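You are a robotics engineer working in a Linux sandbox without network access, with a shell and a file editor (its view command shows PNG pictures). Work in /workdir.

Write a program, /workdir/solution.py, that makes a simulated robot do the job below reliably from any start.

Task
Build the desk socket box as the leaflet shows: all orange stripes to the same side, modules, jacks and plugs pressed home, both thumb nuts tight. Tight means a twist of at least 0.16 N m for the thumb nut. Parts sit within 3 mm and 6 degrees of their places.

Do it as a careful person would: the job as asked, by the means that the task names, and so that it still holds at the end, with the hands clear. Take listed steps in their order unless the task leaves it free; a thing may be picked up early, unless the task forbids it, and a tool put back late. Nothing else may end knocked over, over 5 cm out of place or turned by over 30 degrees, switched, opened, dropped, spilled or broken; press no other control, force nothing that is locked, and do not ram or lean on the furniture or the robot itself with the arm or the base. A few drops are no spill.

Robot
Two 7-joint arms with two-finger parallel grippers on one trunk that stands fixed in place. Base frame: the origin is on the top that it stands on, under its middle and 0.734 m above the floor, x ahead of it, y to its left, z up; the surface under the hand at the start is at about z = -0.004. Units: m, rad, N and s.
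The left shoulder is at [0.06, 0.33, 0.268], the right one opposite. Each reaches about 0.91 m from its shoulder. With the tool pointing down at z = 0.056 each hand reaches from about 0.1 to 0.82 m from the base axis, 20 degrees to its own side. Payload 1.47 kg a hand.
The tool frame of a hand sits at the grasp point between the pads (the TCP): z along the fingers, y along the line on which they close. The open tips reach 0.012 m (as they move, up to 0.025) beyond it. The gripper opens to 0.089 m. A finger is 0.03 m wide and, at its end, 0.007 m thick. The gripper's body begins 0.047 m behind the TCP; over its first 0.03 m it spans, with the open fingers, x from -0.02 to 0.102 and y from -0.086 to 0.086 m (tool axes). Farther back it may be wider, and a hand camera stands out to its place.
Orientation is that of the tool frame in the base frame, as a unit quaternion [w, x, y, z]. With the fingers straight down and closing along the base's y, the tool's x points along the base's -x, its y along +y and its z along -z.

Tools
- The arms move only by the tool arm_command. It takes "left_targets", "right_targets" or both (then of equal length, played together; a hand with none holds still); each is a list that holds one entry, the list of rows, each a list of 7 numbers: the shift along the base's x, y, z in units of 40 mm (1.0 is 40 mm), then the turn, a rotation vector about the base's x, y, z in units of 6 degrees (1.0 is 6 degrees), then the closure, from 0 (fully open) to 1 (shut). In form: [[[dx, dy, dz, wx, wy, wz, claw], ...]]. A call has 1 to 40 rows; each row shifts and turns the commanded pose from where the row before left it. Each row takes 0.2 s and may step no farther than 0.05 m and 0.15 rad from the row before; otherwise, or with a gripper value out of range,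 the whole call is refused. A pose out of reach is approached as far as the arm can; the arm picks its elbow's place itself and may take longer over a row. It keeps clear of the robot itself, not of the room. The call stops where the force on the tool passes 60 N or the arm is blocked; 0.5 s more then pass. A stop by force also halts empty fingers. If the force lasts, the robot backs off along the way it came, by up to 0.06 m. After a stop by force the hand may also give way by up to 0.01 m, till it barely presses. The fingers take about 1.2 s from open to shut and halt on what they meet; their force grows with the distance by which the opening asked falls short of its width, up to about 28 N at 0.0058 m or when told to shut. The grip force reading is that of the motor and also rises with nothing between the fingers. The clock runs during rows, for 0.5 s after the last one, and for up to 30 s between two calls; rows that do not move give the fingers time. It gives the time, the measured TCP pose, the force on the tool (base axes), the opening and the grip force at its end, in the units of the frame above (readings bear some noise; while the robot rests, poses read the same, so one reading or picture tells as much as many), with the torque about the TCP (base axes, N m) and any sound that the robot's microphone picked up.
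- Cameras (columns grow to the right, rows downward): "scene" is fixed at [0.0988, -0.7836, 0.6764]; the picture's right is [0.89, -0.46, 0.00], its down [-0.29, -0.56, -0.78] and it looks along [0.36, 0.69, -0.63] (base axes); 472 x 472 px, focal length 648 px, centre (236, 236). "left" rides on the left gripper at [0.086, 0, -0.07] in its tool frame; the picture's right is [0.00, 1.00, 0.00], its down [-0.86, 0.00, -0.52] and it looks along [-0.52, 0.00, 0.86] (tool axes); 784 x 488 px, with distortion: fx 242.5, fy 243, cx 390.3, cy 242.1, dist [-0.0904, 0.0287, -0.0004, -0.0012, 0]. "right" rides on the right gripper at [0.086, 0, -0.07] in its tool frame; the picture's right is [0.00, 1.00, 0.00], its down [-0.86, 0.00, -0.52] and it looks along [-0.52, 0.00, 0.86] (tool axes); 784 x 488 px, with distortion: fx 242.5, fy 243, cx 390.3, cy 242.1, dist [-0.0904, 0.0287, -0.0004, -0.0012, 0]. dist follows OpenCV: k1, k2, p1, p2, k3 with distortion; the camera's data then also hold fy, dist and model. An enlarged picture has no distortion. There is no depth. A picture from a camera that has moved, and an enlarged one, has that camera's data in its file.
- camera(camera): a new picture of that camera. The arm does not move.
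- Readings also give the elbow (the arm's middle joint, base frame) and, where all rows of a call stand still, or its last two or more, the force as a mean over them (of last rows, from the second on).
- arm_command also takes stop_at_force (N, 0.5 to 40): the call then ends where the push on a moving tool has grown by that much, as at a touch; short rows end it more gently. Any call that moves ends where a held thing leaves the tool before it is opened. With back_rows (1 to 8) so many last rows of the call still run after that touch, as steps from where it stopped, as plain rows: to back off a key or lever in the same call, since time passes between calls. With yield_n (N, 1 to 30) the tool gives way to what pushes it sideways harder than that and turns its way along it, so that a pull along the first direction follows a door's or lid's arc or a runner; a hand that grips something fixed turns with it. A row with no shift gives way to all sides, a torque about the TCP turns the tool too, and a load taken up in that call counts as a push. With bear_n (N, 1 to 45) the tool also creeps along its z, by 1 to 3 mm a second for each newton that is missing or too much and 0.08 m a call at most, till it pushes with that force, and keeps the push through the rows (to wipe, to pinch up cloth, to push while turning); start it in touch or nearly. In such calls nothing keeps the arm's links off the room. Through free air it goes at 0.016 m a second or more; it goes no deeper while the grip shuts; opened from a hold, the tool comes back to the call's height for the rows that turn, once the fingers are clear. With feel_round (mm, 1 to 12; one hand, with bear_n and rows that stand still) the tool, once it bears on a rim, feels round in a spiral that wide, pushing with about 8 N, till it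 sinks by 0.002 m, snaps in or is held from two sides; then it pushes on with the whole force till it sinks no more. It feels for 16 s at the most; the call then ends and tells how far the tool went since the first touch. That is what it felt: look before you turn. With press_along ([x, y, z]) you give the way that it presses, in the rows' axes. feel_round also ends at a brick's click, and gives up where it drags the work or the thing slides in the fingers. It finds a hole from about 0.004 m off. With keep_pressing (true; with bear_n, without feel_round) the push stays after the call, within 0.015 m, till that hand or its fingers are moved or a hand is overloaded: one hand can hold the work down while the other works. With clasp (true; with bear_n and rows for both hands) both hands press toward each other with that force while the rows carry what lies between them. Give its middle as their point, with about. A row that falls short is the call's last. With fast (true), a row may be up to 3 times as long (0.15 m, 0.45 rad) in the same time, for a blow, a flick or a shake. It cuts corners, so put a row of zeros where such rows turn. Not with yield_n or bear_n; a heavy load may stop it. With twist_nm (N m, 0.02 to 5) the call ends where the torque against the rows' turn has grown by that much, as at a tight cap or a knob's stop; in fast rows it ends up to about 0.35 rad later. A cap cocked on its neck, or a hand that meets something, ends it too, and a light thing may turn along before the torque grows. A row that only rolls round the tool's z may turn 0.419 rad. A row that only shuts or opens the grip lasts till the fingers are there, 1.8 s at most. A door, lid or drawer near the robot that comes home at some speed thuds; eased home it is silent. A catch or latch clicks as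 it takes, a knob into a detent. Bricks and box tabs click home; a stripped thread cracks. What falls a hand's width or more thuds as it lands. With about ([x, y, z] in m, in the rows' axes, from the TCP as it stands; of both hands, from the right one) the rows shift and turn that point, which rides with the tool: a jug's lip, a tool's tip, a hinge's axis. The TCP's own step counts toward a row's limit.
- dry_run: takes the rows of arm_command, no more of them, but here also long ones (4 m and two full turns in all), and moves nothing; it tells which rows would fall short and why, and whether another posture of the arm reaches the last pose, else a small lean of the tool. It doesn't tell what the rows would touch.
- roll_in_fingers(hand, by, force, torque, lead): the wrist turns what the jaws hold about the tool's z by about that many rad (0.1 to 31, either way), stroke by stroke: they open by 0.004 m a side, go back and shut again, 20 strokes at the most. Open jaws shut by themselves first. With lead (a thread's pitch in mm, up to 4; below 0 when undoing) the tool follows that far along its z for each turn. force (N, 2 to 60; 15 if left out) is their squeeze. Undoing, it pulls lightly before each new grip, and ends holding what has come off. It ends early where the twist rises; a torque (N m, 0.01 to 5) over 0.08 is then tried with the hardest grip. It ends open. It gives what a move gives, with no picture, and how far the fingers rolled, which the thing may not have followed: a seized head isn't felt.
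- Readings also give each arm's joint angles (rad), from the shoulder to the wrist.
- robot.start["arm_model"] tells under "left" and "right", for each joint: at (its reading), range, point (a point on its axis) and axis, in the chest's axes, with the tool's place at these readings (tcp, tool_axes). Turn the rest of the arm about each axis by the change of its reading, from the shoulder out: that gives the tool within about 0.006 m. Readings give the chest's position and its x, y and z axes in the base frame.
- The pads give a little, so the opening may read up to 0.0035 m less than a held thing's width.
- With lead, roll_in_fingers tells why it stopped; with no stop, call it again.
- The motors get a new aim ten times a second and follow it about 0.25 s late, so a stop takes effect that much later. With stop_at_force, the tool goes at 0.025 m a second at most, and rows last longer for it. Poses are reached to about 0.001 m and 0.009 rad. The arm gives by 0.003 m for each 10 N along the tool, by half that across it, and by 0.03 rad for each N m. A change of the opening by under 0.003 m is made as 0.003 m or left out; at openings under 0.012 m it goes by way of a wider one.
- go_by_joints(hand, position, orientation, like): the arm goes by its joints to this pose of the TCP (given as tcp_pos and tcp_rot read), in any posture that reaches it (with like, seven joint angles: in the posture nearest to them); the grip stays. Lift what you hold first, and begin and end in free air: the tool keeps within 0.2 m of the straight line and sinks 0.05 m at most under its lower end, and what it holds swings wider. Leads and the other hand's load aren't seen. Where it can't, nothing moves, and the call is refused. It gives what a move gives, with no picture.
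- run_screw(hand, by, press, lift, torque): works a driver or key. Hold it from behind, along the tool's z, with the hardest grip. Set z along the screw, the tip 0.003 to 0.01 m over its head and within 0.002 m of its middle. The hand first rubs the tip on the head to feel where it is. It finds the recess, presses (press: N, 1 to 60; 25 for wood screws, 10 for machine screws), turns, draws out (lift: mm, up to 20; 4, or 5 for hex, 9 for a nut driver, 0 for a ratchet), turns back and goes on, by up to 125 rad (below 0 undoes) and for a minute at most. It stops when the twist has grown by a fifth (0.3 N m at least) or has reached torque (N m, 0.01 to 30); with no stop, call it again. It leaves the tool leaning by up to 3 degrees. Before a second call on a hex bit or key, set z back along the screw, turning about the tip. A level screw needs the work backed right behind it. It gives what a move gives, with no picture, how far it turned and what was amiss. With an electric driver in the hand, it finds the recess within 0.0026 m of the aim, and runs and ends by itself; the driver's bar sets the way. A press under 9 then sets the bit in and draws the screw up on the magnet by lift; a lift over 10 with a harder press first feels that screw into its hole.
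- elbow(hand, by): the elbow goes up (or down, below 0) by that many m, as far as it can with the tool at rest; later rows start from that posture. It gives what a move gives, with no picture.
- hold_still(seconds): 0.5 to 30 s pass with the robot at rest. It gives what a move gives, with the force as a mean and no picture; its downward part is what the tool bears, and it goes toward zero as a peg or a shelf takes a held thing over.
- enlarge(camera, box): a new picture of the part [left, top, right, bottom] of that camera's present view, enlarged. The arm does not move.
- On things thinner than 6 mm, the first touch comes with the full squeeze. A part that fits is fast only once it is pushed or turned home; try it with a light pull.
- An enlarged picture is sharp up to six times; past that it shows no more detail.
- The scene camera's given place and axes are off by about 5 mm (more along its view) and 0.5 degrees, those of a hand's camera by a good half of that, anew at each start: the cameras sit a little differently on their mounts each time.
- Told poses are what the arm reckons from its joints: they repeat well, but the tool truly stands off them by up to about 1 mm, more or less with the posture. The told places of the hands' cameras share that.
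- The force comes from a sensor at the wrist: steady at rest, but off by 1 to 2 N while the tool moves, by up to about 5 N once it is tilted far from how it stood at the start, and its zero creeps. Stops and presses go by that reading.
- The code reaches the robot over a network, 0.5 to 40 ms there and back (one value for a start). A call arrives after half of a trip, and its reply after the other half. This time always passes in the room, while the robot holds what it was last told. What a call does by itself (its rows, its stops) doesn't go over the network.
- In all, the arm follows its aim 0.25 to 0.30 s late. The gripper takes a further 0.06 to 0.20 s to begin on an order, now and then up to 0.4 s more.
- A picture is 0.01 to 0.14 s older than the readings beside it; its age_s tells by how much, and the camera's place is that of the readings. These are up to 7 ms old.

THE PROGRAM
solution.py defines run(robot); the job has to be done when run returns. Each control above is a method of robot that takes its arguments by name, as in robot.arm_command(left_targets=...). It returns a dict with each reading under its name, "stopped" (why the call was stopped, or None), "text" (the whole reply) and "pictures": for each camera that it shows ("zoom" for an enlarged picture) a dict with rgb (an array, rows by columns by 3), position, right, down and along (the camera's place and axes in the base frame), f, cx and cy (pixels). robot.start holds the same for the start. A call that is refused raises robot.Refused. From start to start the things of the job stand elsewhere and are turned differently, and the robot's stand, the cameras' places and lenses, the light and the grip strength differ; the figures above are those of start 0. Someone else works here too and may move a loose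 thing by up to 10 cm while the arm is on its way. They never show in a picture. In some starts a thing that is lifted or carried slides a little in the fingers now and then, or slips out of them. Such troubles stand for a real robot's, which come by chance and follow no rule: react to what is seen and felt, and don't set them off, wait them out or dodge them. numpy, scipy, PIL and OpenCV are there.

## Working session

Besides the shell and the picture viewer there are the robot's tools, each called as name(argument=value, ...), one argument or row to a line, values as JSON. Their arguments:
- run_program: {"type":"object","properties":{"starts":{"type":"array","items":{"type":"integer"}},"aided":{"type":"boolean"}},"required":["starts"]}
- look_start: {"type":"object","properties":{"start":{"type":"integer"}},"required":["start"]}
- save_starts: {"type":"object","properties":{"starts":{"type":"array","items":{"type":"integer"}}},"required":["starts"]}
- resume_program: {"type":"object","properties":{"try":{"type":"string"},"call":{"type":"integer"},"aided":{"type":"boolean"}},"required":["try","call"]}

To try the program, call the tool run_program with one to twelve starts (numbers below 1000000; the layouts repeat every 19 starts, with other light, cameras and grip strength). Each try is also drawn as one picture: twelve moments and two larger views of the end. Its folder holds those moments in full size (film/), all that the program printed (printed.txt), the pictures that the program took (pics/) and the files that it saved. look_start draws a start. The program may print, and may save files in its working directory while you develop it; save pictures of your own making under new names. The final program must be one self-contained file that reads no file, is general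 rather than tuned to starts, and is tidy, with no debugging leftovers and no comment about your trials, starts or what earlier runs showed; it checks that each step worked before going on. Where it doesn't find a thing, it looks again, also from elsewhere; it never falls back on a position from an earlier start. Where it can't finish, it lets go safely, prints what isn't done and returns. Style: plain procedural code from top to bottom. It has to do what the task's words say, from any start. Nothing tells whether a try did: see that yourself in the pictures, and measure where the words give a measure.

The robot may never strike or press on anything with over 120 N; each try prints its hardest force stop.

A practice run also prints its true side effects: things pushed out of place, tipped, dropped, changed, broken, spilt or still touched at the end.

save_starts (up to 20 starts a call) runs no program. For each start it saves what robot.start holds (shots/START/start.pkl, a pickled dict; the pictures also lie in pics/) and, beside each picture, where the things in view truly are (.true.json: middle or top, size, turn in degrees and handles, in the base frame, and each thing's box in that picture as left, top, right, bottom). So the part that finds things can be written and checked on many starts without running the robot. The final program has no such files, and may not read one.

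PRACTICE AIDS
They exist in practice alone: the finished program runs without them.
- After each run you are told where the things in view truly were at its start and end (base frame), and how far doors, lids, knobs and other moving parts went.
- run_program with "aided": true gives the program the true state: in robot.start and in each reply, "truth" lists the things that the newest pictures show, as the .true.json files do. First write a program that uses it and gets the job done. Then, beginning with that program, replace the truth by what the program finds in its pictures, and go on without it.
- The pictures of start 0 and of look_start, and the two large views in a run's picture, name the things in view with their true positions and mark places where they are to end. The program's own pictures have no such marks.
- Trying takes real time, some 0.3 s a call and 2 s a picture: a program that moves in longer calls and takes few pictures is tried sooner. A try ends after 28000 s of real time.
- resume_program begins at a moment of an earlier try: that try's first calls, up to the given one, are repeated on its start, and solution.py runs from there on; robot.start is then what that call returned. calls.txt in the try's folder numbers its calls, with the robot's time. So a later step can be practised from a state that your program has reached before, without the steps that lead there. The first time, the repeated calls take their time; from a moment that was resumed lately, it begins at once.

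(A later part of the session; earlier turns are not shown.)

run_program(
  starts=[131,132,133,134,135,136,137,138,139,140,141,142],
)

```text
start 131: the program ran to its end; ended at 1559 s after 935 calls; force stops 1, the hardest at 60 N; side effects: none; picture: runs/048_start131/film.png
truly, at the start (base frame, m): socket housing middle [0.299, 0.056, 0.019], turned -102.0 degrees; end cap middle [0.205, 0.187, 0.012], turned -103.0 degrees; end cap middle [0.26, -0.191, 0.012], turned -113.0 degrees; switch module middle [0.494, 0.351, 0.009], turned -108.0 degrees; socket module middle [0.115, 0.179, 0.008], turned 141.0 degrees; socket module middle [0.399, 0.369, 0.008], turned -24.0 degrees; charging module middle [0.192, 0.419, 0.008], turned -87.0 degrees; data module middle [0.457, 0.478, 0.008], turned 61.0 degrees; phone module middle [0.438, 0.2, 0.008], turned -8.0 degrees; network jack middle [0.382, 0.291, 0.0], turned -127.0 degrees; network jack middle [0.348, 0.394, 0.0], turned -63.0 degrees; network jack middle [0.384, -0.085, 0.0], turned 8.0 degrees; network jack middle [0.569, 0.27, 0.0], turned 166.0 degrees; tablet charger middle [0.117, -0.147, 0.005], turned -149.0 degrees; power adaptor middle [0.413, -0.344, 0.007], turned -176.0 degrees; stick light middle [0.315, -0.302, 0.03], turned -104.0 degrees
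truly, at the end (base frame, m): socket housing middle [0.3, 0.055, 0.019], turned -102.0 degrees; end cap middle [0.333, 0.218, 0.018], turned 78.0 degrees; end cap middle [0.267, -0.107, 0.018], turned -101.0 degrees; switch module middle [0.324, 0.173, 0.031], turned -102.0 degrees; socket module middle [0.315, 0.126, 0.03], turned -102.0 degrees; socket module middle [0.305, 0.079, 0.03], turned -102.0 degrees; charging module middle [0.295, 0.032, 0.03], turned -102.0 degrees; data module middle [0.285, -0.015, 0.03], turned -102.0 degrees; phone module middle [0.275, -0.062, 0.03], turned -102.0 degrees; network jack middle [0.289, -0.005, 0.043], turned 78.0 degrees; network jack middle [0.285, -0.026, 0.043], turned 78.0 degrees; network jack middle [0.28, -0.052, 0.043], turned 78.0 degrees; network jack middle [0.275, -0.073, 0.043], turned -102.0 degrees; tablet charger middle [0.316, 0.126, 0.057], turned -102.0 degrees; power adaptor middle [0.307, 0.078, 0.061], turned -102.0 degrees; stick light middle [0.303, 0.031, 0.06], turned 78.0 degrees
At the white socket module: there is no room to put the white socket module down
At the thumb nut: the thumb nut slipped out of the fingers
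The socket box is built.

start 132: the program ran to its end; ended at 1679 s after 961 calls; force stops 2, the hardest at 90 N; side effects: none; picture: runs/048_start132/film.png
truly, at the start (base frame, m): socket housing middle [0.357, -0.16, 0.022], turned -87.0 degrees; end cap middle [0.265, -0.466, 0.015], turned -25.0 degrees; end cap middle [0.258, -0.242, 0.015], turned -68.0 degrees; switch module middle [0.344, 0.243, 0.012], turned 17.0 degrees; socket module middle [0.479, -0.101, 0.011], turned 62.0 degrees; socket module middle [0.301, 0.157, 0.011], turned -76.0 degrees; charging module middle [0.243, 0.242, 0.011], turned 165.0 degrees; data module middle [0.436, 0.407, 0.011], turned 58.0 degrees; phone module middle [0.138, 0.078, 0.011], turned -168.0 degrees; network jack middle [0.462, 0.1, 0.003], turned 110.0 degrees; network jack middle [0.48, 0.214, 0.003], turned 87.0 degrees; network jack middle [0.466, -0.002, 0.003], turned 171.0 degrees; network jack middle [0.225, -0.107, 0.003], turned -150.0 degrees; tablet charger middle [0.662, -0.398, 0.008], turned -133.0 degrees; power adaptor middle [0.454, -0.161, 0.01], turned 14.0 degrees; stick light middle [0.501, -0.466, 0.033], turned -83.0 degrees
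truly, at the end (base frame, m): socket housing middle [0.356, -0.17, 0.022], turned -86.0 degrees; end cap middle [0.368, -0.335, 0.021], turned -86.0 degrees; end cap middle [0.345, -0.003, 0.021], turned 94.0 degrees; switch module middle [0.347, -0.05, 0.034], turned -86.0 degrees; socket module middle [0.351, -0.098, 0.033], turned -86.0 degrees; socket module middle [0.354, -0.146, 0.033], turned -86.0 degrees; charging module middle [0.358, -0.194, 0.033], turned -86.0 degrees; data module middle [0.361, -0.242, 0.033], turned -86.0 degrees; phone module middle [0.365, -0.289, 0.033], turned -86.0 degrees; network jack middle [0.363, -0.231, 0.046], turned -86.0 degrees; network jack middle [0.364, -0.252, 0.046], turned -86.0 degrees; network jack middle [0.366, -0.279, 0.046], turned 94.0 degrees; network jack middle [0.368, -0.3, 0.046], turned 95.0 degrees; tablet charger middle [0.353, -0.098, 0.06], turned -86.0 degrees; power adaptor middle [0.356, -0.145, 0.064], turned 94.0 degrees; stick light middle [0.366, -0.193, 0.063], turned 94.0 degrees
At the phone module: the phone module slipped out of the fingers
At the phone module: the phone module needs another grasp
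At the adaptor: the left arm didn't arrive: stopped in row 6 (left hand): the force on the tool changed by as much as was asked; the commanded pose now lies on the row's line, as far along as the tool got
The socket box is built.

start 133: the program ran to its end; ended at 1930 s after 1118 calls; force stops 0; side effects: none; picture: runs/048_start133/film.png
truly, at the start (base frame, m): socket housing middle [0.222, -0.149, 0.023], turned -180.0 degrees; end cap middle [0.263, -0.271, 0.016], turned -37.0 degrees; end cap middle [0.339, -0.355, 0.016], turned -75.0 degrees; switch module middle [0.415, 0.382, 0.014], turned -27.0 degrees; socket module middle [0.306, -0.054, 0.012], turned 153.0 degrees; socket module middle [0.376, 0.233, 0.012], turned -103.0 degrees; charging module middle [0.319, 0.301, 0.012], turned 0.0 degrees; data module middle [0.181, 0.298, 0.012], turned 69.0 degrees; phone module middle [0.376, 0.042, 0.012], turned 166.0 degrees; network jack middle [0.275, 0.09, 0.004], turned 135.0 degrees; network jack middle [0.401, 0.297, 0.004], turned -26.0 degrees; network jack middle [0.586, -0.327, 0.004], turned -118.0 degrees; network jack middle [0.439, -0.149, 0.004], turned 30.0 degrees; tablet charger middle [0.456, -0.203, 0.009], turned 84.0 degrees; power adaptor middle [0.383, -0.042, 0.011], turned 16.0 degrees; stick light middle [0.43, -0.43, 0.035], turned -98.0 degrees
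truly, at the end (base frame, m): socket housing middle [0.294, -0.128, 0.023], turned 163.0 degrees; end cap middle [0.135, -0.079, 0.022], turned 163.0 degrees; end cap middle [0.454, -0.176, 0.022], turned -17.0 degrees; switch module middle [0.409, -0.163, 0.036], turned 163.0 degrees; socket module middle [0.363, -0.149, 0.034], turned 163.0 degrees; socket module middle [0.317, -0.135, 0.034], turned 163.0 degrees; charging module middle [0.271, -0.121, 0.034], turned 163.0 degrees; data module middle [0.226, -0.107, 0.034], turned 163.0 degrees; phone module middle [0.18, -0.093, 0.034], turned 163.0 degrees; network jack middle [0.235, -0.112, 0.047], turned -17.0 degrees; network jack middle [0.215, -0.105, 0.047], turned -17.0 degrees; network jack middle [0.189, -0.098, 0.047], turned 163.0 degrees; network jack middle [0.169, -0.091, 0.047], turned -18.0 degrees; tablet charger middle [0.363, -0.15, 0.062], turned -17.0 degrees; power adaptor middle [0.317, -0.136, 0.066], turned -17.0 degrees; stick light middle [0.269, -0.128, 0.064], turned 163.0 degrees
At the white socket module: the white socket module slipped out of the fingers
At the charging module: the charging module isn't where it was
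At the green jack: the green jack slipped out of the fingers
At the green jack: the green jack needs another grasp
At the green jack: the green jack slipped out of the fingers
The socket box is built.

start 134: the program ran to its end; ended at 1576 s after 913 calls; force stops 0; side effects: none; picture: runs/048_start134/film.png
truly, at the start (base frame, m): socket housing middle [0.335, -0.025, 0.026], turned -101.0 degrees; end cap middle [0.086, -0.188, 0.019], turned -5.0 degrees; end cap middle [0.161, -0.197, 0.019], turned -3.0 degrees; switch module middle [0.293, 0.284, 0.017], turned 110.0 degrees; socket module middle [0.204, 0.065, 0.015], turned -52.0 degrees; socket module middle [0.372, 0.437, 0.015], turned -97.0 degrees; charging module middle [0.556, 0.492, 0.015], turned 1.0 degrees; data module middle [0.368, 0.245, 0.015], turned 2.0 degrees; phone module middle [0.455, 0.218, 0.015], turned -120.0 degrees; network jack middle [0.597, 0.283, 0.007], turned 143.0 degrees; network jack middle [0.503, 0.375, 0.007], turned 51.0 degrees; network jack middle [0.125, 0.004, 0.007], turned -27.0 degrees; network jack middle [0.503, 0.138, 0.007], turned -63.0 degrees; tablet charger middle [0.429, -0.076, 0.012], turned -165.0 degrees; power adaptor middle [0.277, -0.294, 0.014], turned 64.0 degrees; stick light middle [0.384, -0.334, 0.038], turned -92.0 degrees
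truly, at the end (base frame, m): socket housing middle [0.329, -0.022, 0.026], turned -101.0 degrees; end cap middle [0.296, -0.185, 0.025], turned -102.0 degrees; end cap middle [0.36, 0.141, 0.025], turned 80.0 degrees; switch module middle [0.352, 0.095, 0.039], turned -101.0 degrees; socket module middle [0.343, 0.048, 0.037], turned -101.0 degrees; socket module middle [0.333, 0.001, 0.037], turned -101.0 degrees; charging module middle [0.324, -0.046, 0.037], turned -101.0 degrees; data module middle [0.315, -0.093, 0.037], turned -101.0 degrees; phone module middle [0.305, -0.14, 0.037], turned -101.0 degrees; network jack middle [0.319, -0.083, 0.05], turned -101.0 degrees; network jack middle [0.314, -0.104, 0.05], turned -101.0 degrees; network jack middle [0.309, -0.13, 0.05], turned 79.0 degrees; network jack middle [0.305, -0.151, 0.05], turned -101.0 degrees; tablet charger middle [0.344, 0.048, 0.065], turned 79.0 degrees; power adaptor middle [0.335, 0.001, 0.069], turned 79.0 degrees; stick light middle [0.332, -0.047, 0.067], turned 79.0 degrees
At the phone module: the phone module isn't where it was
The socket box is built.

start 135: the program ran to its end; ended at 1580 s after 935 calls; force stops 1, the hardest at 62 N; side effects: none; picture: runs/048_start135/film.png
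truly, at the start (base frame, m): socket housing middle [0.328, -0.137, 0.018], turned -91.0 degrees; end cap middle [0.352, -0.448, 0.011], turned 10.0 degrees; end cap middle [0.238, -0.452, 0.011], turned 74.0 degrees; switch module middle [0.582, 0.188, 0.009], turned 153.0 degrees; socket module middle [0.425, -0.214, 0.007], turned -104.0 degrees; socket module middle [0.38, 0.114, 0.007], turned 114.0 degrees; charging module middle [0.159, 0.193, 0.007], turned -56.0 degrees; data module middle [0.192, 0.06, 0.007], turned -180.0 degrees; phone module middle [0.271, 0.273, 0.007], turned -134.0 degrees; network jack middle [0.38, 0.191, 0.0], turned -111.0 degrees; network jack middle [0.294, 0.183, 0.0], turned -156.0 degrees; network jack middle [0.434, 0.05, 0.0], turned -127.0 degrees; network jack middle [0.399, -0.016, 0.0], turned -90.0 degrees; tablet charger middle [0.448, -0.073, 0.004], turned -80.0 degrees; power adaptor middle [0.187, -0.164, 0.006], turned 113.0 degrees; stick light middle [0.503, -0.487, 0.03], turned -66.0 degrees
truly, at the end (base frame, m): socket housing middle [0.323, -0.141, 0.018], turned -92.0 degrees; end cap middle [0.331, 0.026, 0.017], turned 88.0 degrees; end cap middle [0.316, -0.307, 0.017], turned -93.0 degrees; switch module middle [0.328, -0.021, 0.031], turned -92.0 degrees; socket module middle [0.326, -0.069, 0.029], turned -92.0 degrees; socket module middle [0.324, -0.117, 0.029], turned -92.0 degrees; charging module middle [0.322, -0.165, 0.029], turned -93.0 degrees; data module middle [0.32, -0.213, 0.029], turned -93.0 degrees; phone module middle [0.318, -0.261, 0.029], turned -92.0 degrees; network jack middle [0.322, -0.202, 0.042], turned 87.0 degrees; network jack middle [0.321, -0.223, 0.042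], turned -93.0 degrees; network jack middle [0.32, -0.25, 0.042], turned 87.0 degrees; network jack middle [0.319, -0.271, 0.042], turned 87.0 degrees; tablet charger middle [0.328, -0.069, 0.057], turned -92.0 degrees; power adaptor middle [0.326, -0.117, 0.061], turned -92.0 degrees; stick light middle [0.33, -0.165, 0.059], turned 88.0 degrees
At the thumb nut: the right arm didn't arrive: None
The socket box is built.

start 136: the program ran to its end; ended at 2081 s after 1047 calls; force stops 0; side effects: none; picture: runs/048_start136/film.png
truly, at the start (base frame, m): socket housing middle [0.325, 0.111, 0.021], turned -103.0 degrees; end cap middle [0.09, -0.016, 0.014], turned -25.0 degrees; end cap middle [0.288, -0.308, 0.014], turned -79.0 degrees; switch module middle [0.357, 0.688, 0.012], turned 175.0 degrees; socket module middle [0.453, 0.357, 0.01], turned 134.0 degrees; charging module middle [0.433, 0.138, 0.01], turned 126.0 degrees; data module middle [0.29, 0.613, 0.01], turned -120.0 degrees; phone module middle [0.227, 0.248, 0.01], turned 132.0 degrees; network jack middle [0.401, 0.431, 0.002], turned -14.0 degrees; network jack middle [0.29, 0.465, 0.002], turned -28.0 degrees; network jack middle [0.428, -0.18, 0.002], turned -179.0 degrees; network jack middle [0.483, 0.202, 0.002], turned 155.0 degrees; tablet charger middle [0.214, -0.254, 0.007], turned -3.0 degrees; power adaptor middle [0.133, -0.168, 0.009], turned -155.0 degrees; stick light middle [0.347, -0.208, 0.033], turned -106.0 degrees; thumb nut middle [0.291, -0.151, 0.001], turned 157.0 degrees
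truly, at the end (base frame, m): socket housing middle [0.354, 0.255, 0.021], turned -144.0 degrees; end cap middle [0.219, 0.156, 0.02], turned -146.0 degrees; end cap middle [0.488, 0.352, 0.02], turned 36.0 degrees; switch module middle [0.451, 0.326, 0.034], turned -144.0 degrees; socket module middle [0.412, 0.297, 0.032], turned -144.0 degrees; socket module middle [0.373, 0.269, 0.032], turned -144.0 degrees; charging module middle [0.335, 0.241, 0.032], turned -144.0 degrees; data module middle [0.296, 0.212, 0.032], turned -143.0 degrees; phone module middle [0.257, 0.184, 0.032], turned -144.0 degrees; network jack middle [0.305, 0.217, 0.045], turned -143.0 degrees; network jack middle [0.289, 0.204, 0.045], turned 37.0 degrees; network jack middle [0.267, 0.189, 0.045], turned -144.0 degrees; network jack middle [0.25, 0.176, 0.045], turned 36.0 degrees; tablet charger middle [0.214, -0.254, 0.007], turned -3.0 degrees; power adaptor middle [0.133, -0.168, 0.009], turned -155.0 degrees; stick light middle [0.34, -0.229, 0.033], turned -118.0 degrees
At the thumb nut: the nut isn't on its stud
At the thumb nut: the other thumb nut is nearer
At the thumb nut: the housing isn't where it was
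At the thumb nut: the thumb nut slipped out of the fingers
At the thumb nut: the housing isn't where it seemed to be
At the thumb nut: the housing isn't where it was
At the thumb nut: the thumb nut slipped out of the fingers
At the thumb nut: the housing isn't where it seemed to be
At the thumb nut: the housing isn't where it was
At the thumb nut: the thumb nut slipped out of the fingers
At the thumb nut: the housing isn't where it seemed to be
At the thumb nut: the housing isn't where it was
At the thumb nut: something lies where the thumb nut was to be put down
At the thumb nut: something lies where the thumb nut was to be put down
At the thumb nut: the thumb nut slipped out of the fingers
Not done: thumb nut, thumb nut, charger, adaptor, stick light

start 137: the program ran to its end; ended at 1633 s after 974 calls; force stops 0; side effects: none; picture: runs/048_start137/film.png
truly, at the start (base frame, m): socket housing middle [0.362, 0.027, 0.025], turned -100.0 degrees; end cap middle [0.21, -0.07, 0.018], turned 156.0 degrees; end cap middle [0.253, -0.337, 0.018], turned -56.0 degrees; switch module middle [0.437, 0.26, 0.016], turned 150.0 degrees; socket module middle [0.651, 0.37, 0.014], turned 136.0 degrees; socket module middle [0.201, 0.392, 0.014], turned 115.0 degrees; charging module middle [0.249, 0.109, 0.014], turned -88.0 degrees; data module middle [0.576, 0.288, 0.014], turned 23.0 degrees; phone module middle [0.335, 0.447, 0.014], turned 121.0 degrees; network jack middle [0.428, 0.36, 0.007], turned 136.0 degrees; network jack middle [0.357, 0.332, 0.007], turned -5.0 degrees; network jack middle [0.424, -0.08, 0.007], turned 162.0 degrees; network jack middle [0.471, -0.029, 0.007], turned -7.0 degrees; tablet charger middle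 [0.191, -0.227, 0.011], turned -17.0 degrees; power adaptor middle [0.477, -0.157, 0.013], turned 168.0 degrees; stick light middle [0.405, -0.364, 0.037], turned -102.0 degrees
truly, at the end (base frame, m): socket housing middle [0.357, 0.02, 0.025], turned -100.0 degrees; end cap middle [0.385, 0.184, 0.024], turned 80.0 degrees; end cap middle [0.329, -0.144, 0.024], turned -100.0 degrees; switch module middle [0.377, 0.138, 0.038], turned -100.0 degrees; socket module middle [0.369, 0.091, 0.036], turned -100.0 degrees; socket module middle [0.361, 0.044, 0.036], turned -100.0 degrees; charging module middle [0.353, -0.004, 0.036], turned -100.0 degrees; data module middle [0.345, -0.051, 0.036], turned -100.0 degrees; phone module middle [0.337, -0.098, 0.036], turned -99.0 degrees; network jack middle [0.349, -0.041, 0.049], turned 80.0 degrees; network jack middle [0.346, -0.062, 0.049], turned 81.0 degrees; network jack middle [0.341, -0.088, 0.049], turned 81.0 degrees; network jack middle [0.338, -0.109, 0.049], turned 81.0 degrees; tablet charger middle [0.371, 0.091, 0.064], turned -100.0 degrees; power adaptor middle [0.363, 0.043, 0.068], turned 80.0 degrees; stick light middle [0.362, -0.005, 0.066], turned 80.0 degrees
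At the phone module: the phone module isn't where it was
The socket box is built.

start 138: the program ran to its end; ended at 1936 s after 1119 calls; force stops 0; side effects: none; picture: runs/048_start138/film.png
truly, at the start (base frame, m): socket housing middle [0.283, -0.27, 0.023], turned -104.0 degrees; end cap middle [0.435, -0.677, 0.016], turned 21.0 degrees; end cap middle [0.21, -0.699, 0.016], turned -84.0 degrees; switch module middle [0.34, -0.024, 0.014], turned 1.0 degrees; socket module middle [0.43, -0.04, 0.012], turned -151.0 degrees; socket module middle [0.54, 0.054, 0.012], turned 75.0 degrees; charging module middle [0.175, -0.096, 0.012], turned 152.0 degrees; data module middle [0.199, 0.176, 0.012], turned 157.0 degrees; phone module middle [0.328, 0.13, 0.012], turned -153.0 degrees; network jack middle [0.207, -0.257, 0.004], turned 53.0 degrees; network jack middle [0.455, 0.048, 0.004], turned 170.0 degrees; network jack middle [0.25, -0.036, 0.004], turned -74.0 degrees; network jack middle [0.387, -0.277, 0.004], turned 53.0 degrees; tablet charger middle [0.197, -0.528, 0.009], turned -149.0 degrees; power adaptor middle [0.064, -0.544, 0.011], turned -61.0 degrees; stick light middle [0.317, -0.57, 0.035], turned -114.0 degrees
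truly, at the end (base frame, m): socket housing middle [0.317, -0.213, 0.023], turned -88.0 degrees; end cap middle [0.312, -0.046, 0.022], turned 92.0 degrees; end cap middle [0.323, -0.379, 0.022], turned -88.0 degrees; switch module middle [0.313, -0.093, 0.036], turned -88.0 degrees; socket module middle [0.315, -0.141, 0.034], turned -88.0 degrees; socket module middle [0.316, -0.189, 0.034], turned -88.0 degrees; charging module middle [0.318, -0.237, 0.034], turned -88.0 degrees; data module middle [0.32, -0.285, 0.034], turned -88.0 degrees; phone module middle [0.321, -0.333, 0.034], turned -88.0 degrees; network jack middle [0.321, -0.274, 0.047], turned 92.0 degrees; network jack middle [0.322, -0.295, 0.047], turned 92.0 degrees; network jack middle [0.323, -0.322, 0.047], turned -88.0 degrees; network jack middle [0.323, -0.343, 0.047], turned 92.0 degrees; tablet charger middle [0.317, -0.141, 0.062], turned -88.0 degrees; power adaptor middle [0.318, -0.188, 0.066], turned -88.0 degrees; stick light middle [0.326, -0.236, 0.064], turned 92.0 degrees
At the switch module: the end cap isn't where it was
At the yellow jack: the yellow jack isn't home
The socket box is built.

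start 139: the program ran to its end; ended at 1659 s after 979 calls; force stops 3, the hardest at 60 N; side effects: none; picture: runs/048_start139/film.png
truly, at the start (base frame, m): socket housing middle [0.296, -0.101, 0.02], turned 83.0 degrees; end cap middle [0.534, -0.407, 0.013], turned 4.0 degrees; end cap middle [0.303, -0.362, 0.013], turned 33.0 degrees; switch module middle [0.32, 0.28, 0.011], turned -5.0 degrees; socket module middle [0.3, 0.348, 0.009], turned 83.0 degrees; socket module middle [0.395, 0.18, 0.009], turned 141.0 degrees; charging module middle [0.404, 0.004, 0.009], turned 60.0 degrees; data module middle [0.629, 0.207, 0.009], turned -121.0 degrees; phone module middle [0.472, 0.097, 0.009], turned -80.0 degrees; network jack middle [0.195, 0.185, 0.002], turned -91.0 degrees; network jack middle [0.482, 0.229, 0.002], turned 98.0 degrees; network jack middle [0.168, -0.018, 0.002], turned 79.0 degrees; network jack middle [0.161, 0.078, 0.002], turned 57.0 degrees; tablet charger middle [0.208, -0.403, 0.006], turned 94.0 degrees; power adaptor middle [0.432, -0.096, 0.008], turned -58.0 degrees; stick light middle [0.394, -0.423, 0.032], turned -100.0 degrees
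truly, at the end (base frame, m): socket housing middle [0.306, -0.081, 0.02], turned 90.0 degrees; end cap middle [0.308, 0.086, 0.019], turned 88.0 degrees; end cap middle [0.305, -0.247, 0.019], turned -90.0 degrees; switch module middle [0.305, -0.201, 0.033], turned 90.0 degrees; socket module middle [0.306, -0.153, 0.032], turned 90.0 degrees; socket module middle [0.306, -0.105, 0.032], turned 89.0 degrees; charging module middle [0.306, -0.057, 0.032], turned 90.0 degrees; data module middle [0.307, -0.009, 0.032], turned 89.0 degrees; phone module middle [0.307, 0.039, 0.032], turned 90.0 degrees; network jack middle [0.305, -0.019, 0.045], turned -91.0 degrees; network jack middle [0.305, 0.002, 0.045], turned 89.0 degrees; network jack middle [0.305, 0.029, 0.045], turned -90.0 degrees; network jack middle [0.305, 0.05, 0.045], turned -90.0 degrees; tablet charger middle [0.304, -0.153, 0.059], turned -90.0 degrees; power adaptor middle [0.304, -0.104, 0.063], turned -91.0 degrees; stick light middle [0.299, -0.056, 0.061], turned -90.0 degrees
At the switch module: the switch module slipped out of the fingers
At the red socket module: the red socket module slipped out of the fingers
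At the red socket module: the red socket module needs another grasp
At the red jack: the red jack isn't home
The socket box is built.

start 140: the program ran to its end; ended at 1681 s after 986 calls; force stops 0; side effects: none; picture: runs/048_start140/film.png
truly, at the start (base frame, m): socket housing middle [0.265, -0.114, 0.019], turned -96.0 degrees; end cap middle [0.227, -0.369, 0.012], turned -34.0 degrees; end cap middle [0.107, -0.12, 0.012], turned 166.0 degrees; switch module middle [0.499, 0.305, 0.01], turned -25.0 degrees; socket module middle [0.405, 0.024, 0.008], turned -52.0 degrees; socket module middle [0.104, -0.009, 0.008], turned -12.0 degrees; charging module middle [0.37, 0.219, 0.008], turned 110.0 degrees; data module middle [0.513, 0.154, 0.008], turned 6.0 degrees; phone module middle [0.237, 0.254, 0.008], turned 115.0 degrees; network jack middle [0.452, 0.126, 0.001], turned 7.0 degrees; network jack middle [0.155, -0.167, 0.001], turned -46.0 degrees; network jack middle [0.399, -0.102, 0.001], turned -130.0 degrees; network jack middle [0.397, -0.159, 0.001], turned 154.0 degrees; tablet charger middle [0.342, -0.275, 0.005], turned -80.0 degrees; power adaptor middle [0.237, -0.585, 0.007], turned -115.0 degrees; stick light middle [0.322, -0.494, 0.031], turned -105.0 degrees
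truly, at the end (base frame, m): socket housing middle [0.306, -0.033, 0.019], turned -96.0 degrees; end cap middle [0.287, -0.199, 0.018], turned -97.0 degrees; switch module middle [0.319, 0.086, 0.032], turned -96.0 degrees; socket module middle [0.313, 0.038, 0.031], turned -96.0 degrees; socket module middle [0.308, -0.01, 0.031], turned -96.0 degrees; charging module middle [0.303, -0.057, 0.031], turned -96.0 degrees; data module middle [0.298, -0.105, 0.031], turned -96.0 degrees; phone module middle [0.292, -0.153, 0.031], turned -96.0 degrees; network jack middle [0.301, -0.095, 0.044], turned 84.0 degrees; network jack middle [0.298, -0.116, 0.044], turned 84.0 degrees; network jack middle [0.295, -0.142, 0.044], turned 83.0 degrees; network jack middle [0.293, -0.163, 0.044], turned 84.0 degrees; tablet charger middle [0.315, 0.038, 0.058], turned 84.0 degrees; power adaptor middle [0.31, -0.01, 0.062], turned 84.0 degrees; stick light middle [0.311, -0.058, 0.06], turned 84.0 degrees; thumb nut middle [0.323, 0.124, 0.045], turned 36.0 degrees
At the purple jack: the purple jack needs another grasp
At the red jack: the red jack needs another grasp
At the adaptor: the adaptor slipped out of the fingers
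At the adaptor: can't see how the adaptor sits in the fingers
At the adaptor: the adaptor slipped out of the fingers
The socket box is built.

start 141: the program ran to its end; ended at 1732 s after 1009 calls; force stops 1, the hardest at 60 N; side effects: none; picture: runs/048_start141/film.png
truly, at the start (base frame, m): socket housing middle [0.305, -0.117, 0.025], turned -79.0 degrees; end cap middle [0.237, -0.334, 0.018], turned 51.0 degrees; end cap middle [0.642, -0.427, 0.018], turned 9.0 degrees; switch module middle [0.238, 0.125, 0.015], turned -78.0 degrees; socket module middle [0.463, 0.16, 0.014], turned -100.0 degrees; socket module middle [0.185, 0.235, 0.014], turned 28.0 degrees; charging module middle [0.457, 0.306, 0.014], turned -62.0 degrees; data module middle [0.347, 0.348, 0.014], turned -148.0 degrees; phone module middle [0.134, 0.05, 0.014], turned 7.0 degrees; network jack middle [0.415, -0.013, 0.006], turned 133.0 degrees; network jack middle [0.343, 0.102, 0.006], turned -54.0 degrees; network jack middle [0.315, 0.201, 0.006], turned 0.0 degrees; network jack middle [0.402, -0.215, 0.006], turned 144.0 degrees; tablet charger middle [0.339, -0.43, 0.011], turned 175.0 degrees; power adaptor middle [0.403, -0.567, 0.013], turned 80.0 degrees; stick light middle [0.493, -0.488, 0.036], turned -80.0 degrees
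truly, at the end (base frame, m): socket housing middle [0.3, -0.118, 0.025], turned -79.0 degrees; end cap middle [0.331, -0.281, 0.024], turned -79.0 degrees; end cap middle [0.269, 0.045, 0.024], turned 101.0 degrees; switch module middle [0.277, 0.0, 0.037], turned -79.0 degrees; socket module middle [0.287, -0.048, 0.036], turned -79.0 degrees; socket module middle [0.296, -0.095, 0.036], turned -79.0 degrees; charging module middle [0.305, -0.142, 0.036], turned -79.0 degrees; data module middle [0.314, -0.189, 0.036], turned -79.0 degrees; phone module middle [0.323, -0.236, 0.036], turned -79.0 degrees; network jack middle [0.314, -0.178, 0.049], turned 101.0 degrees; network jack middle [0.318, -0.199, 0.049], turned 101.0 degrees; network jack middle [0.323, -0.225, 0.049], turned -79.0 degrees; network jack middle [0.327, -0.246, 0.049], turned 100.0 degrees; tablet charger middle [0.289, -0.047, 0.063], turned -79.0 degrees; power adaptor middle [0.298, -0.094, 0.067], turned -79.0 degrees; stick light middle [0.313, -0.14, 0.066], turned -79.0 degrees
At the end cap: the end cap slipped out of the fingers
At the end cap: the end cap slipped out of the fingers
At the end cap: the end cap needs another grasp
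At the thumb nut: the right arm didn't arrive: None
At the thumb nut: can't see how the thumb nut sits in the fingers
At the thumb nut: the thumb nut slipped out of the fingers
The socket box is built.

start 142: the program ran to its end; ended at 1833 s after 1062 calls; force stops 0; side effects: none; picture: runs/048_start142/film.png
truly, at the start (base frame, m): socket housing middle [0.279, -0.079, 0.02], turned -89.0 degrees; end cap middle [0.237, -0.359, 0.013], turned -140.0 degrees; end cap middle [0.278, -0.549, 0.013], turned -165.0 degrees; switch module middle [0.413, 0.166, 0.01], turned 99.0 degrees; socket module middle [0.331, 0.191, 0.009], turned 152.0 degrees; socket module middle [0.429, 0.063, 0.009], turned 7.0 degrees; charging module middle [0.442, 0.272, 0.009], turned 20.0 degrees; data module middle [0.293, 0.319, 0.009], turned -82.0 degrees; phone module middle [0.186, 0.116, 0.009], turned -154.0 degrees; network jack middle [0.152, -0.113, 0.001], turned 166.0 degrees; network jack middle [0.416, 0.342, 0.001], turned 119.0 degrees; network jack middle [0.519, -0.359, 0.001], turned -73.0 degrees; network jack middle [0.36, 0.033, 0.001], turned -21.0 degrees; tablet charger middle [0.089, -0.124, 0.006], turned 25.0 degrees; power adaptor middle [0.381, -0.066, 0.008], turned -139.0 degrees; stick light middle [0.403, -0.433, 0.031], turned -99.0 degrees
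truly, at the end (base frame, m): socket housing middle [0.297, -0.106, 0.02], turned -83.0 degrees; end cap middle [0.278, 0.06, 0.019], turned 97.0 degrees; end cap middle [0.317, -0.271, 0.019], turned -84.0 degrees; switch module middle [0.283, 0.013, 0.032], turned -83.0 degrees; socket module middle [0.289, -0.034, 0.031], turned -83.0 degrees; socket module middle [0.295, -0.082, 0.031], turned -83.0 degrees; charging module middle [0.3, -0.13, 0.031], turned -83.0 degrees; data module middle [0.306, -0.177, 0.031], turned -83.0 degrees; phone module middle [0.311, -0.225, 0.031], turned -83.0 degrees; network jack middle [0.307, -0.167, 0.044], turned -84.0 degrees; network jack middle [0.309, -0.188, 0.044], turned 97.0 degrees; network jack middle [0.312, -0.214, 0.044], turned -83.0 degrees; network jack middle [0.315, -0.235, 0.044], turned 96.0 degrees; tablet charger middle [0.291, -0.034, 0.058], turned -83.0 degrees; power adaptor middle [0.297, -0.082, 0.062], turned -83.0 degrees; stick light middle [0.308, -0.128, 0.061], turned -84.0 degrees
At the end cap: the end cap needs another grasp
At the thumb nut: the left arm didn't arrive: stopped in row 11 (left hand): the force on the tool changed by as much as was asked; the commanded pose now lies on the row's line, as far along as the tool got
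At the thumb nut: can't see how the thumb nut sits in the fingers
At the thumb nut: the thumb nut slipped out of the fingers
At the adaptor: the adaptor isn't where it was
At the stick light: the stick light slipped out of the fingers
The socket box is built.
```

```bash
cd /workdir; cat src/85_nuts.py src/90_job.py
```

```text
# ---------------------------------------------------------------- the thumb nuts

NUT_GRIP = 4.5 * MM  # how far down a nut the finger tips take it
NUT_WIDTH, NUT_OPENING = 0.024, 0.031
SNUG, TIGHT, AMPLE = 0.13, 0.2, 0.26  # N m; a nut counts as tight with a reserve over the 0.16 asked for
LEAD = 1 * MM / (2 * np.pi)  # for each radian
START_TURN = 60 * DEG


def turning_pose(cell, seat, yaw, shift, height):
    """The tool on a nut at this height over its seat, shifted along the fingers' width."""
    level_of_tool = seat[:3, 3] + Z * (max(height, 0.5 * MM) + SHAPES["thumb nut"]["hi"][2] - NUT_GRIP + tip_of(NUT_WIDTH))
    return cell.housing.pose @ pose(turn(Z * yaw) @ DOWN, level_of_tool) @ pose(place=X * shift)


def longest_stroke(cell, nut, seat):
    """The arm, the shift and the yaws of the longest clockwise stroke in which the hand keeps off everything."""
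    yaws, found = -np.arange(0, 360, 5) * DEG, []
    for shift in (0, -9 * MM, 9 * MM):
        tools = np.array([turning_pose(cell, seat, yaw, shift, 0) for yaw in yaws])
        grasps = Record(poses=tools, widths=np.full(len(yaws), NUT_WIDTH), groups=np.arange(len(yaws)))
        for arm, costs in zip(cell.arms, hold_costs(cell, nut, pose()[None], grasps, NUT_OPENING - NUT_WIDTH, 1 * MM)[0]):
            for first, yaw in enumerate(yaws):
                free = np.roll(costs, -first)[:49]
                steps = (np.logical_and.accumulate(free < 3).sum() - 1) // 6 * 6
                found += [(steps - free[:steps + 1].mean() - 200 * abs(shift), arm, shift, yaw + yaws[:steps + 1])] * bool(steps > 0)
    if not found:
        raise Setback("there is no room to turn the nut")
    return max(found, key=lambda stroke: stroke[0])[1:]


def nut_height(cell, arm, nut, seat):
    """Sees how high the nut stands on its stud."""
    view = look_at_seat(cell, arm, seat, nut)
    home = cell.housing.pose @ seat
    guesses = [home @ pose(turn(Z * yaw * DEG), Z * height * MM) for yaw in (0, 10, 20) for height in (1, 5)]
    t, share = max((fit_pose(view, nut.shape, guess, (1 * MM, 1 * MM, 3 * MM, 0, 0, 6 * DEG), (0.2 * MM, 0.2 * MM, 0.01, 0, 0, 0.3)) for guess in guesses), key=lambda fit: fit[1])
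    log("nut seen", share, (inverse(home) @ t)[:3, 3] / MM, turn_between(home, t)[2] / DEG % 30)  # dev
    if share < 0.45:
        lose(nut)
        raise Setback("the nut isn't on its stud")
    nut.pose = t
    return t[2, 3] - home[2, 3]


def start_nut(cell, arm, seat):
    """Sets the held nut on its stud and turns it under a light push; tells whether it then stands a pull."""
    unloaded = arm.force
    glide(cell, arm, *[over_seat(cell, arm, seat, height) for height in (10 * MM, 2 * MM)], stride=1.3 * MM, stop_at_force=5)
    log("nut touch", (inverse(cell.housing.pose @ seat) @ arm.tool @ arm.in_hand)[:3, 3] / MM, arm.force - unloaded)  # dev
    if not 4.3 * MM < height_over(cell, arm, seat) < 10 * MM:
        view_of(cell, arm, around(arm.held.shape, arm.tool @ arm.in_hand, 20 * MM))  # dev
        return False
    axis = (arm.tool @ arm.in_hand)[:3, 3]
    glide(cell, arm, *[nudged(arm.tool, np.r_[0, 0, -3 * MM, 0, 0, -angle], axis) for angle in np.linspace(0, START_TURN, 8)], stride=1.6 * MM)
    nudge(cell, arm, Z * 6 * MM, 1.6 * MM)
    pull = unloaded[2] - arm.force[2]
    log("nut pull", pull, (inverse(cell.housing.pose @ seat) @ arm.tool @ arm.in_hand)[:3, 3] / MM)  # dev
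    nudge(cell, arm, -Z * 3 * MM, 1.6 * MM)
    return pull > 2


def grip_nut(cell, arm):
    set_opening(cell, arm, 0)
    if abs(arm.width - NUT_WIDTH) > 3 * MM:
        raise Setback("the fingers missed the nut")


def wrench(cell, arm, nut, sweep, bear):
    """Turns a snug nut on in small steps and never back, bearing down on it so that the housing stays put.
    Gives the angle turned and the greatest twist that the nut stood up to."""
    force, moment, housing, axis, greatest = arm.force, arm.moment, cell.housing.pose, nut.pose[:3, 3], 0.0
    grip_nut(cell, arm)
    poses = [nudged(arm.tool, np.r_[0, 0, 0, 0, 0, -angle], axis) for angle in np.arange(0, sweep + DEG, 3 * DEG)]
    nudge(cell, arm, -Z * bear, 2 * MM)
    for before, after in zip(poses, poses[1:]):
        command(cell, arm, rows_through(before, [after], arm.opening, 0.045))
        twist = (arm.moment - moment + np.cross(arm.tool[:3, 3] - axis, arm.force - force))[2]
        log("wrench", turn_between(poses[0], arm.tool)[2] / DEG, twist, arm.force - force, arm.width / MM, (arm.tool[:3, 3] - after[:3, 3]) / MM)  # dev
        if SNUG - 0.03 < twist < greatest + 0.02:
            look_at_seat(cell, arm, nut.seat, nut)
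        greatest = max(greatest, twist)
        if greatest > AMPLE or abs(turn_between(housing, cell.housing.pose)[2]) > 2 * DEG:
            break
    nudge(cell, arm, Z * bear, 2 * MM)
    return -turn_between(poses[0], arm.tool)[2], greatest


def tighten(cell, nut):
    """Screws a started nut down stroke by stroke till it is snug, and then wrenches it tight."""
    seat = nut.seat
    arm, shift, yaws = longest_stroke(cell, nut, seat)
    log("strokes", arm.hand, shift, yaws[[0, -1]] / DEG)  # dev
    reach(cell, arm, turning_pose(cell, seat, yaws[0], shift, 0.02), NUT_OPENING)
    height, snug, unseen, bear = 0.0, False, np.inf, 4 * MM
    for _ in range(int(12 * 2 * np.pi / np.ptp(yaws))):
        if unseen > 6 or snug:
            height, unseen = nut_height(cell, arm, nut, seat), 0.0
        angles = np.arange(0, np.ptp(yaws) + DEG, 7.5 * DEG)
        poses = [turning_pose(cell, seat, yaws[0] - angle, shift, height - LEAD * angle) for angle in angles]
        if off_by(arm.tool, poses[0]) > 1.5 * MM:
            glide(cell, arm, poses[0], stride=4 * MM, stop_at_force=6)
        if snug and height < 1.2 * MM:
            done, twist = wrench(cell, arm, nut, min(np.ptp(yaws), 45 * DEG), bear)
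            nut.home, snug = twist > TIGHT, twist > SNUG
            bear += 4 * MM * snug
        else:
            grip_nut(cell, arm)
            snug = bool(glide(cell, arm, *poses[1:], twist_nm=SNUG if height < 1.6 * MM else AMPLE)["stopped"])
            done = angles[np.argmin([off_by(arm.tool, t) for t in poses])]
            log("stroke", done / DEG, snug, height / MM, arm.force, arm.moment[2], arm.width / MM, DEV["reply"][arm.hand + "_grip_force"])  # dev
        height, unseen = height - LEAD * done, unseen + done
        set_opening(cell, arm, NUT_OPENING)
        if nut.home or bear > 13 * MM:
            break
        back = [turning_pose(cell, seat, yaws[0] - angle, shift, height) for angle in np.linspace(done, 0, int(done / 0.39) + 2)[1:]]
        command(cell, arm, rows_through(arm.tool, back, arm.opening, 0.045, 0.44), fast=True)
    log("tightened", nut.home, height / MM)  # dev
    rise(cell, arm, 0.03)
    if not nut.home:
        raise Setback("the nut isn't tight")
    look_at_seat(cell, arm, seat, nut)


# ---------------------------------------------------------------- the job

PATIENCE = 10  # how many setbacks one part may have


def get_bearings(cell):
    """Sees to it that the cameras are calibrated and that the housing's pose is sure; then looks for all the rest."""
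    for arm in cell.arms:
        if arm.camera is arm.told_camera:
            park(cell, arm)
            calibrate(cell, arm)
    if cell.leaflet.pose is None:
        find_leaflet(cell)
    if cell.housing.rating < 1:
        search(cell, [cell.housing], 12)
        if cell.housing.pose is None:
            raise Setback("can't find the housing")
        measure_housing(cell)
        search(cell, cell.things, 10)
        log("FOUND", [(t.name, round(float(t.rating), 2)) for t in cell.things])  # dev
        save_state(cell, "survey")  # dev


def free_hands(cell):
    """Draws the hands up out of whatever they were at, and puts down what they hold."""
    for arm in cell.arms:
        if arm.tool[2, 3] < cell.desk + 0.14:
            if not arm.held and arm.width > arm.opening + 2 * MM:
                set_opening(cell, arm, min(arm.width + 8 * MM, WIDEST))
            if "out of reach" in rise(cell, arm, 0.06)["text"]:
                nudge(cell, arm, 0.08 * unit((0.45, 0.2 * arm.side, 0.3) - arm.tool[:3, 3]), 0.01, stop_at_force=10)
    for arm in cell.arms:
        if arm.held:
            put_down(cell, arm, spot_for_load(cell, arm))


def fetch(cell, part, seat):
    """Gets a part into a hand that can seat it, taking it anew where that is needed; gives the arm and the seat, suitably turned."""
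    seats = alike(part, seat)
    for _ in range(6):
        try:
            move = plan_move(cell, part, cell.housing.pose @ seats)
        except Setback:
            make_room(cell, part, cell.housing.pose @ seats)
            raise
        pick(cell, part, move)
        if move.seat is not None:
            return move.arm, seats[move.seat]
        put_down(cell, move.arm, move.goal)
    raise Setback("can't get a good hold on the %s" % part.name)


def place(cell, part, seat):
    """Brings a part from the desk into its seat, far enough to stay there."""
    arm, part.seat = fetch(cell, part, seat)
    for trust in (0.15, 0, 0):
        line_up(cell, arm, part.seat, trust)
        if (start_nut if part.name == "thumb nut" else insert)(cell, arm, part.seat):
            part.seated, part.home = True, part.name == "end cap"
            return let_go(cell, arm, 6 * MM)
        rise(cell, arm, part.kind.entry + 0.014 - height_over(cell, arm, part.seat))
    raise Setback("the %s didn't go in" % part.name)


def fit(cell, part, seat):
    """Does all that is still needed to get a part home in its seat."""
    free_hands(cell)
    get_bearings(cell)
    while cramped(cell, cell.housing.pose[None])[0] > 0.012 * (part.setbacks < 3) and cell.housing.setbacks < PATIENCE:
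        cell.housing.setbacks += 1
        slide_housing(cell)
        get_bearings(cell)
    log("=====", part.name)  # dev
    wanted = [other for other in cell.parts if other is part or other.setbacks]
    search(cell, wanted, 6)
    for other in wanted:
        if other.pose is None:
            find_fallen(cell, other)
    if part_for(cell, part.name, seat) is not part:
        raise Setback("the other %s is nearer" % part.name)
    clear_seat(cell, part, seat)
    if part.pose is None:
        raise Setback("can't find the %s" % part.name)
    cell.heard = ""
    if not part.seated:
        place(cell, part, seat)
        save_state(cell, "placed " + part.name)  # dev
    if part.name == "thumb nut":
        tighten(cell, part)
    elif not part.home:
        press(cell, part)
    move_housing(cell, cell.housing.pose)


def part_for(cell, name, seat):
    """The part that sits in a seat already, or else the nearest loose one of that name."""
    def distance(part):
        if part.seated:
            return -1 if np.allclose(part.seat[:3, 3], seat[:3, 3]) else np.inf
        if part.pose is None or cell.housing.pose is None:
            return 9 + part.setbacks
        return np.linalg.norm(part.pose[:3, 3] - (cell.housing.pose @ seat)[:3, 3]) + 0.3 * part.setbacks
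    return min((part for part in cell.parts if part.name == name), key=distance)


def do_step(cell, step):
    """Fits the parts of one of the leaflet's steps; one that gives trouble waits for the others. Tells whether all are home."""
    while True:
        todo = [(part_for(cell, name, seat), seat) for name, seat in step]
        part, seat = min(todo, key=lambda job: (job[0].home, not job[0].seated, job[0].setbacks // 3))
        if part.home or part.setbacks >= PATIENCE:
            return part.home
        try:
            fit(cell, part, seat)
            for arm in cell.arms:
                arm.failed.clear()
            save_state(cell, "done " + part.name)  # dev
        except Exception as setback:
            log("SETBACK", setback, "" if isinstance(setback, Setback) else traceback.format_exc())  # dev
            print("At the %s: %s" % (part.name, setback))
            part.setbacks += 1
            if part.seat is not None:
                cell.housing.rating = min(cell.housing.rating, SURE)
            save_state(cell, "setback " + part.name)  # dev


def withdraw(cell):
    """Lets go of everything and takes the hands clear of the work."""
    for _ in range(5):
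        try:
            free_hands(cell)
            for arm in cell.arms:
                park(cell, arm)
            return
        except Exception as setback:
            print("While withdrawing:", setback)


def run(robot):
    cell = new_cell(robot)
    for step in STEPS:
        if not do_step(cell, step):
            break
    dev_end(cell)  # dev
    withdraw(cell)
    undone = [part.name for part in cell.parts if not part.home]
    print("Not done: " + ", ".join(undone) if undone else "The socket box is built.")
```

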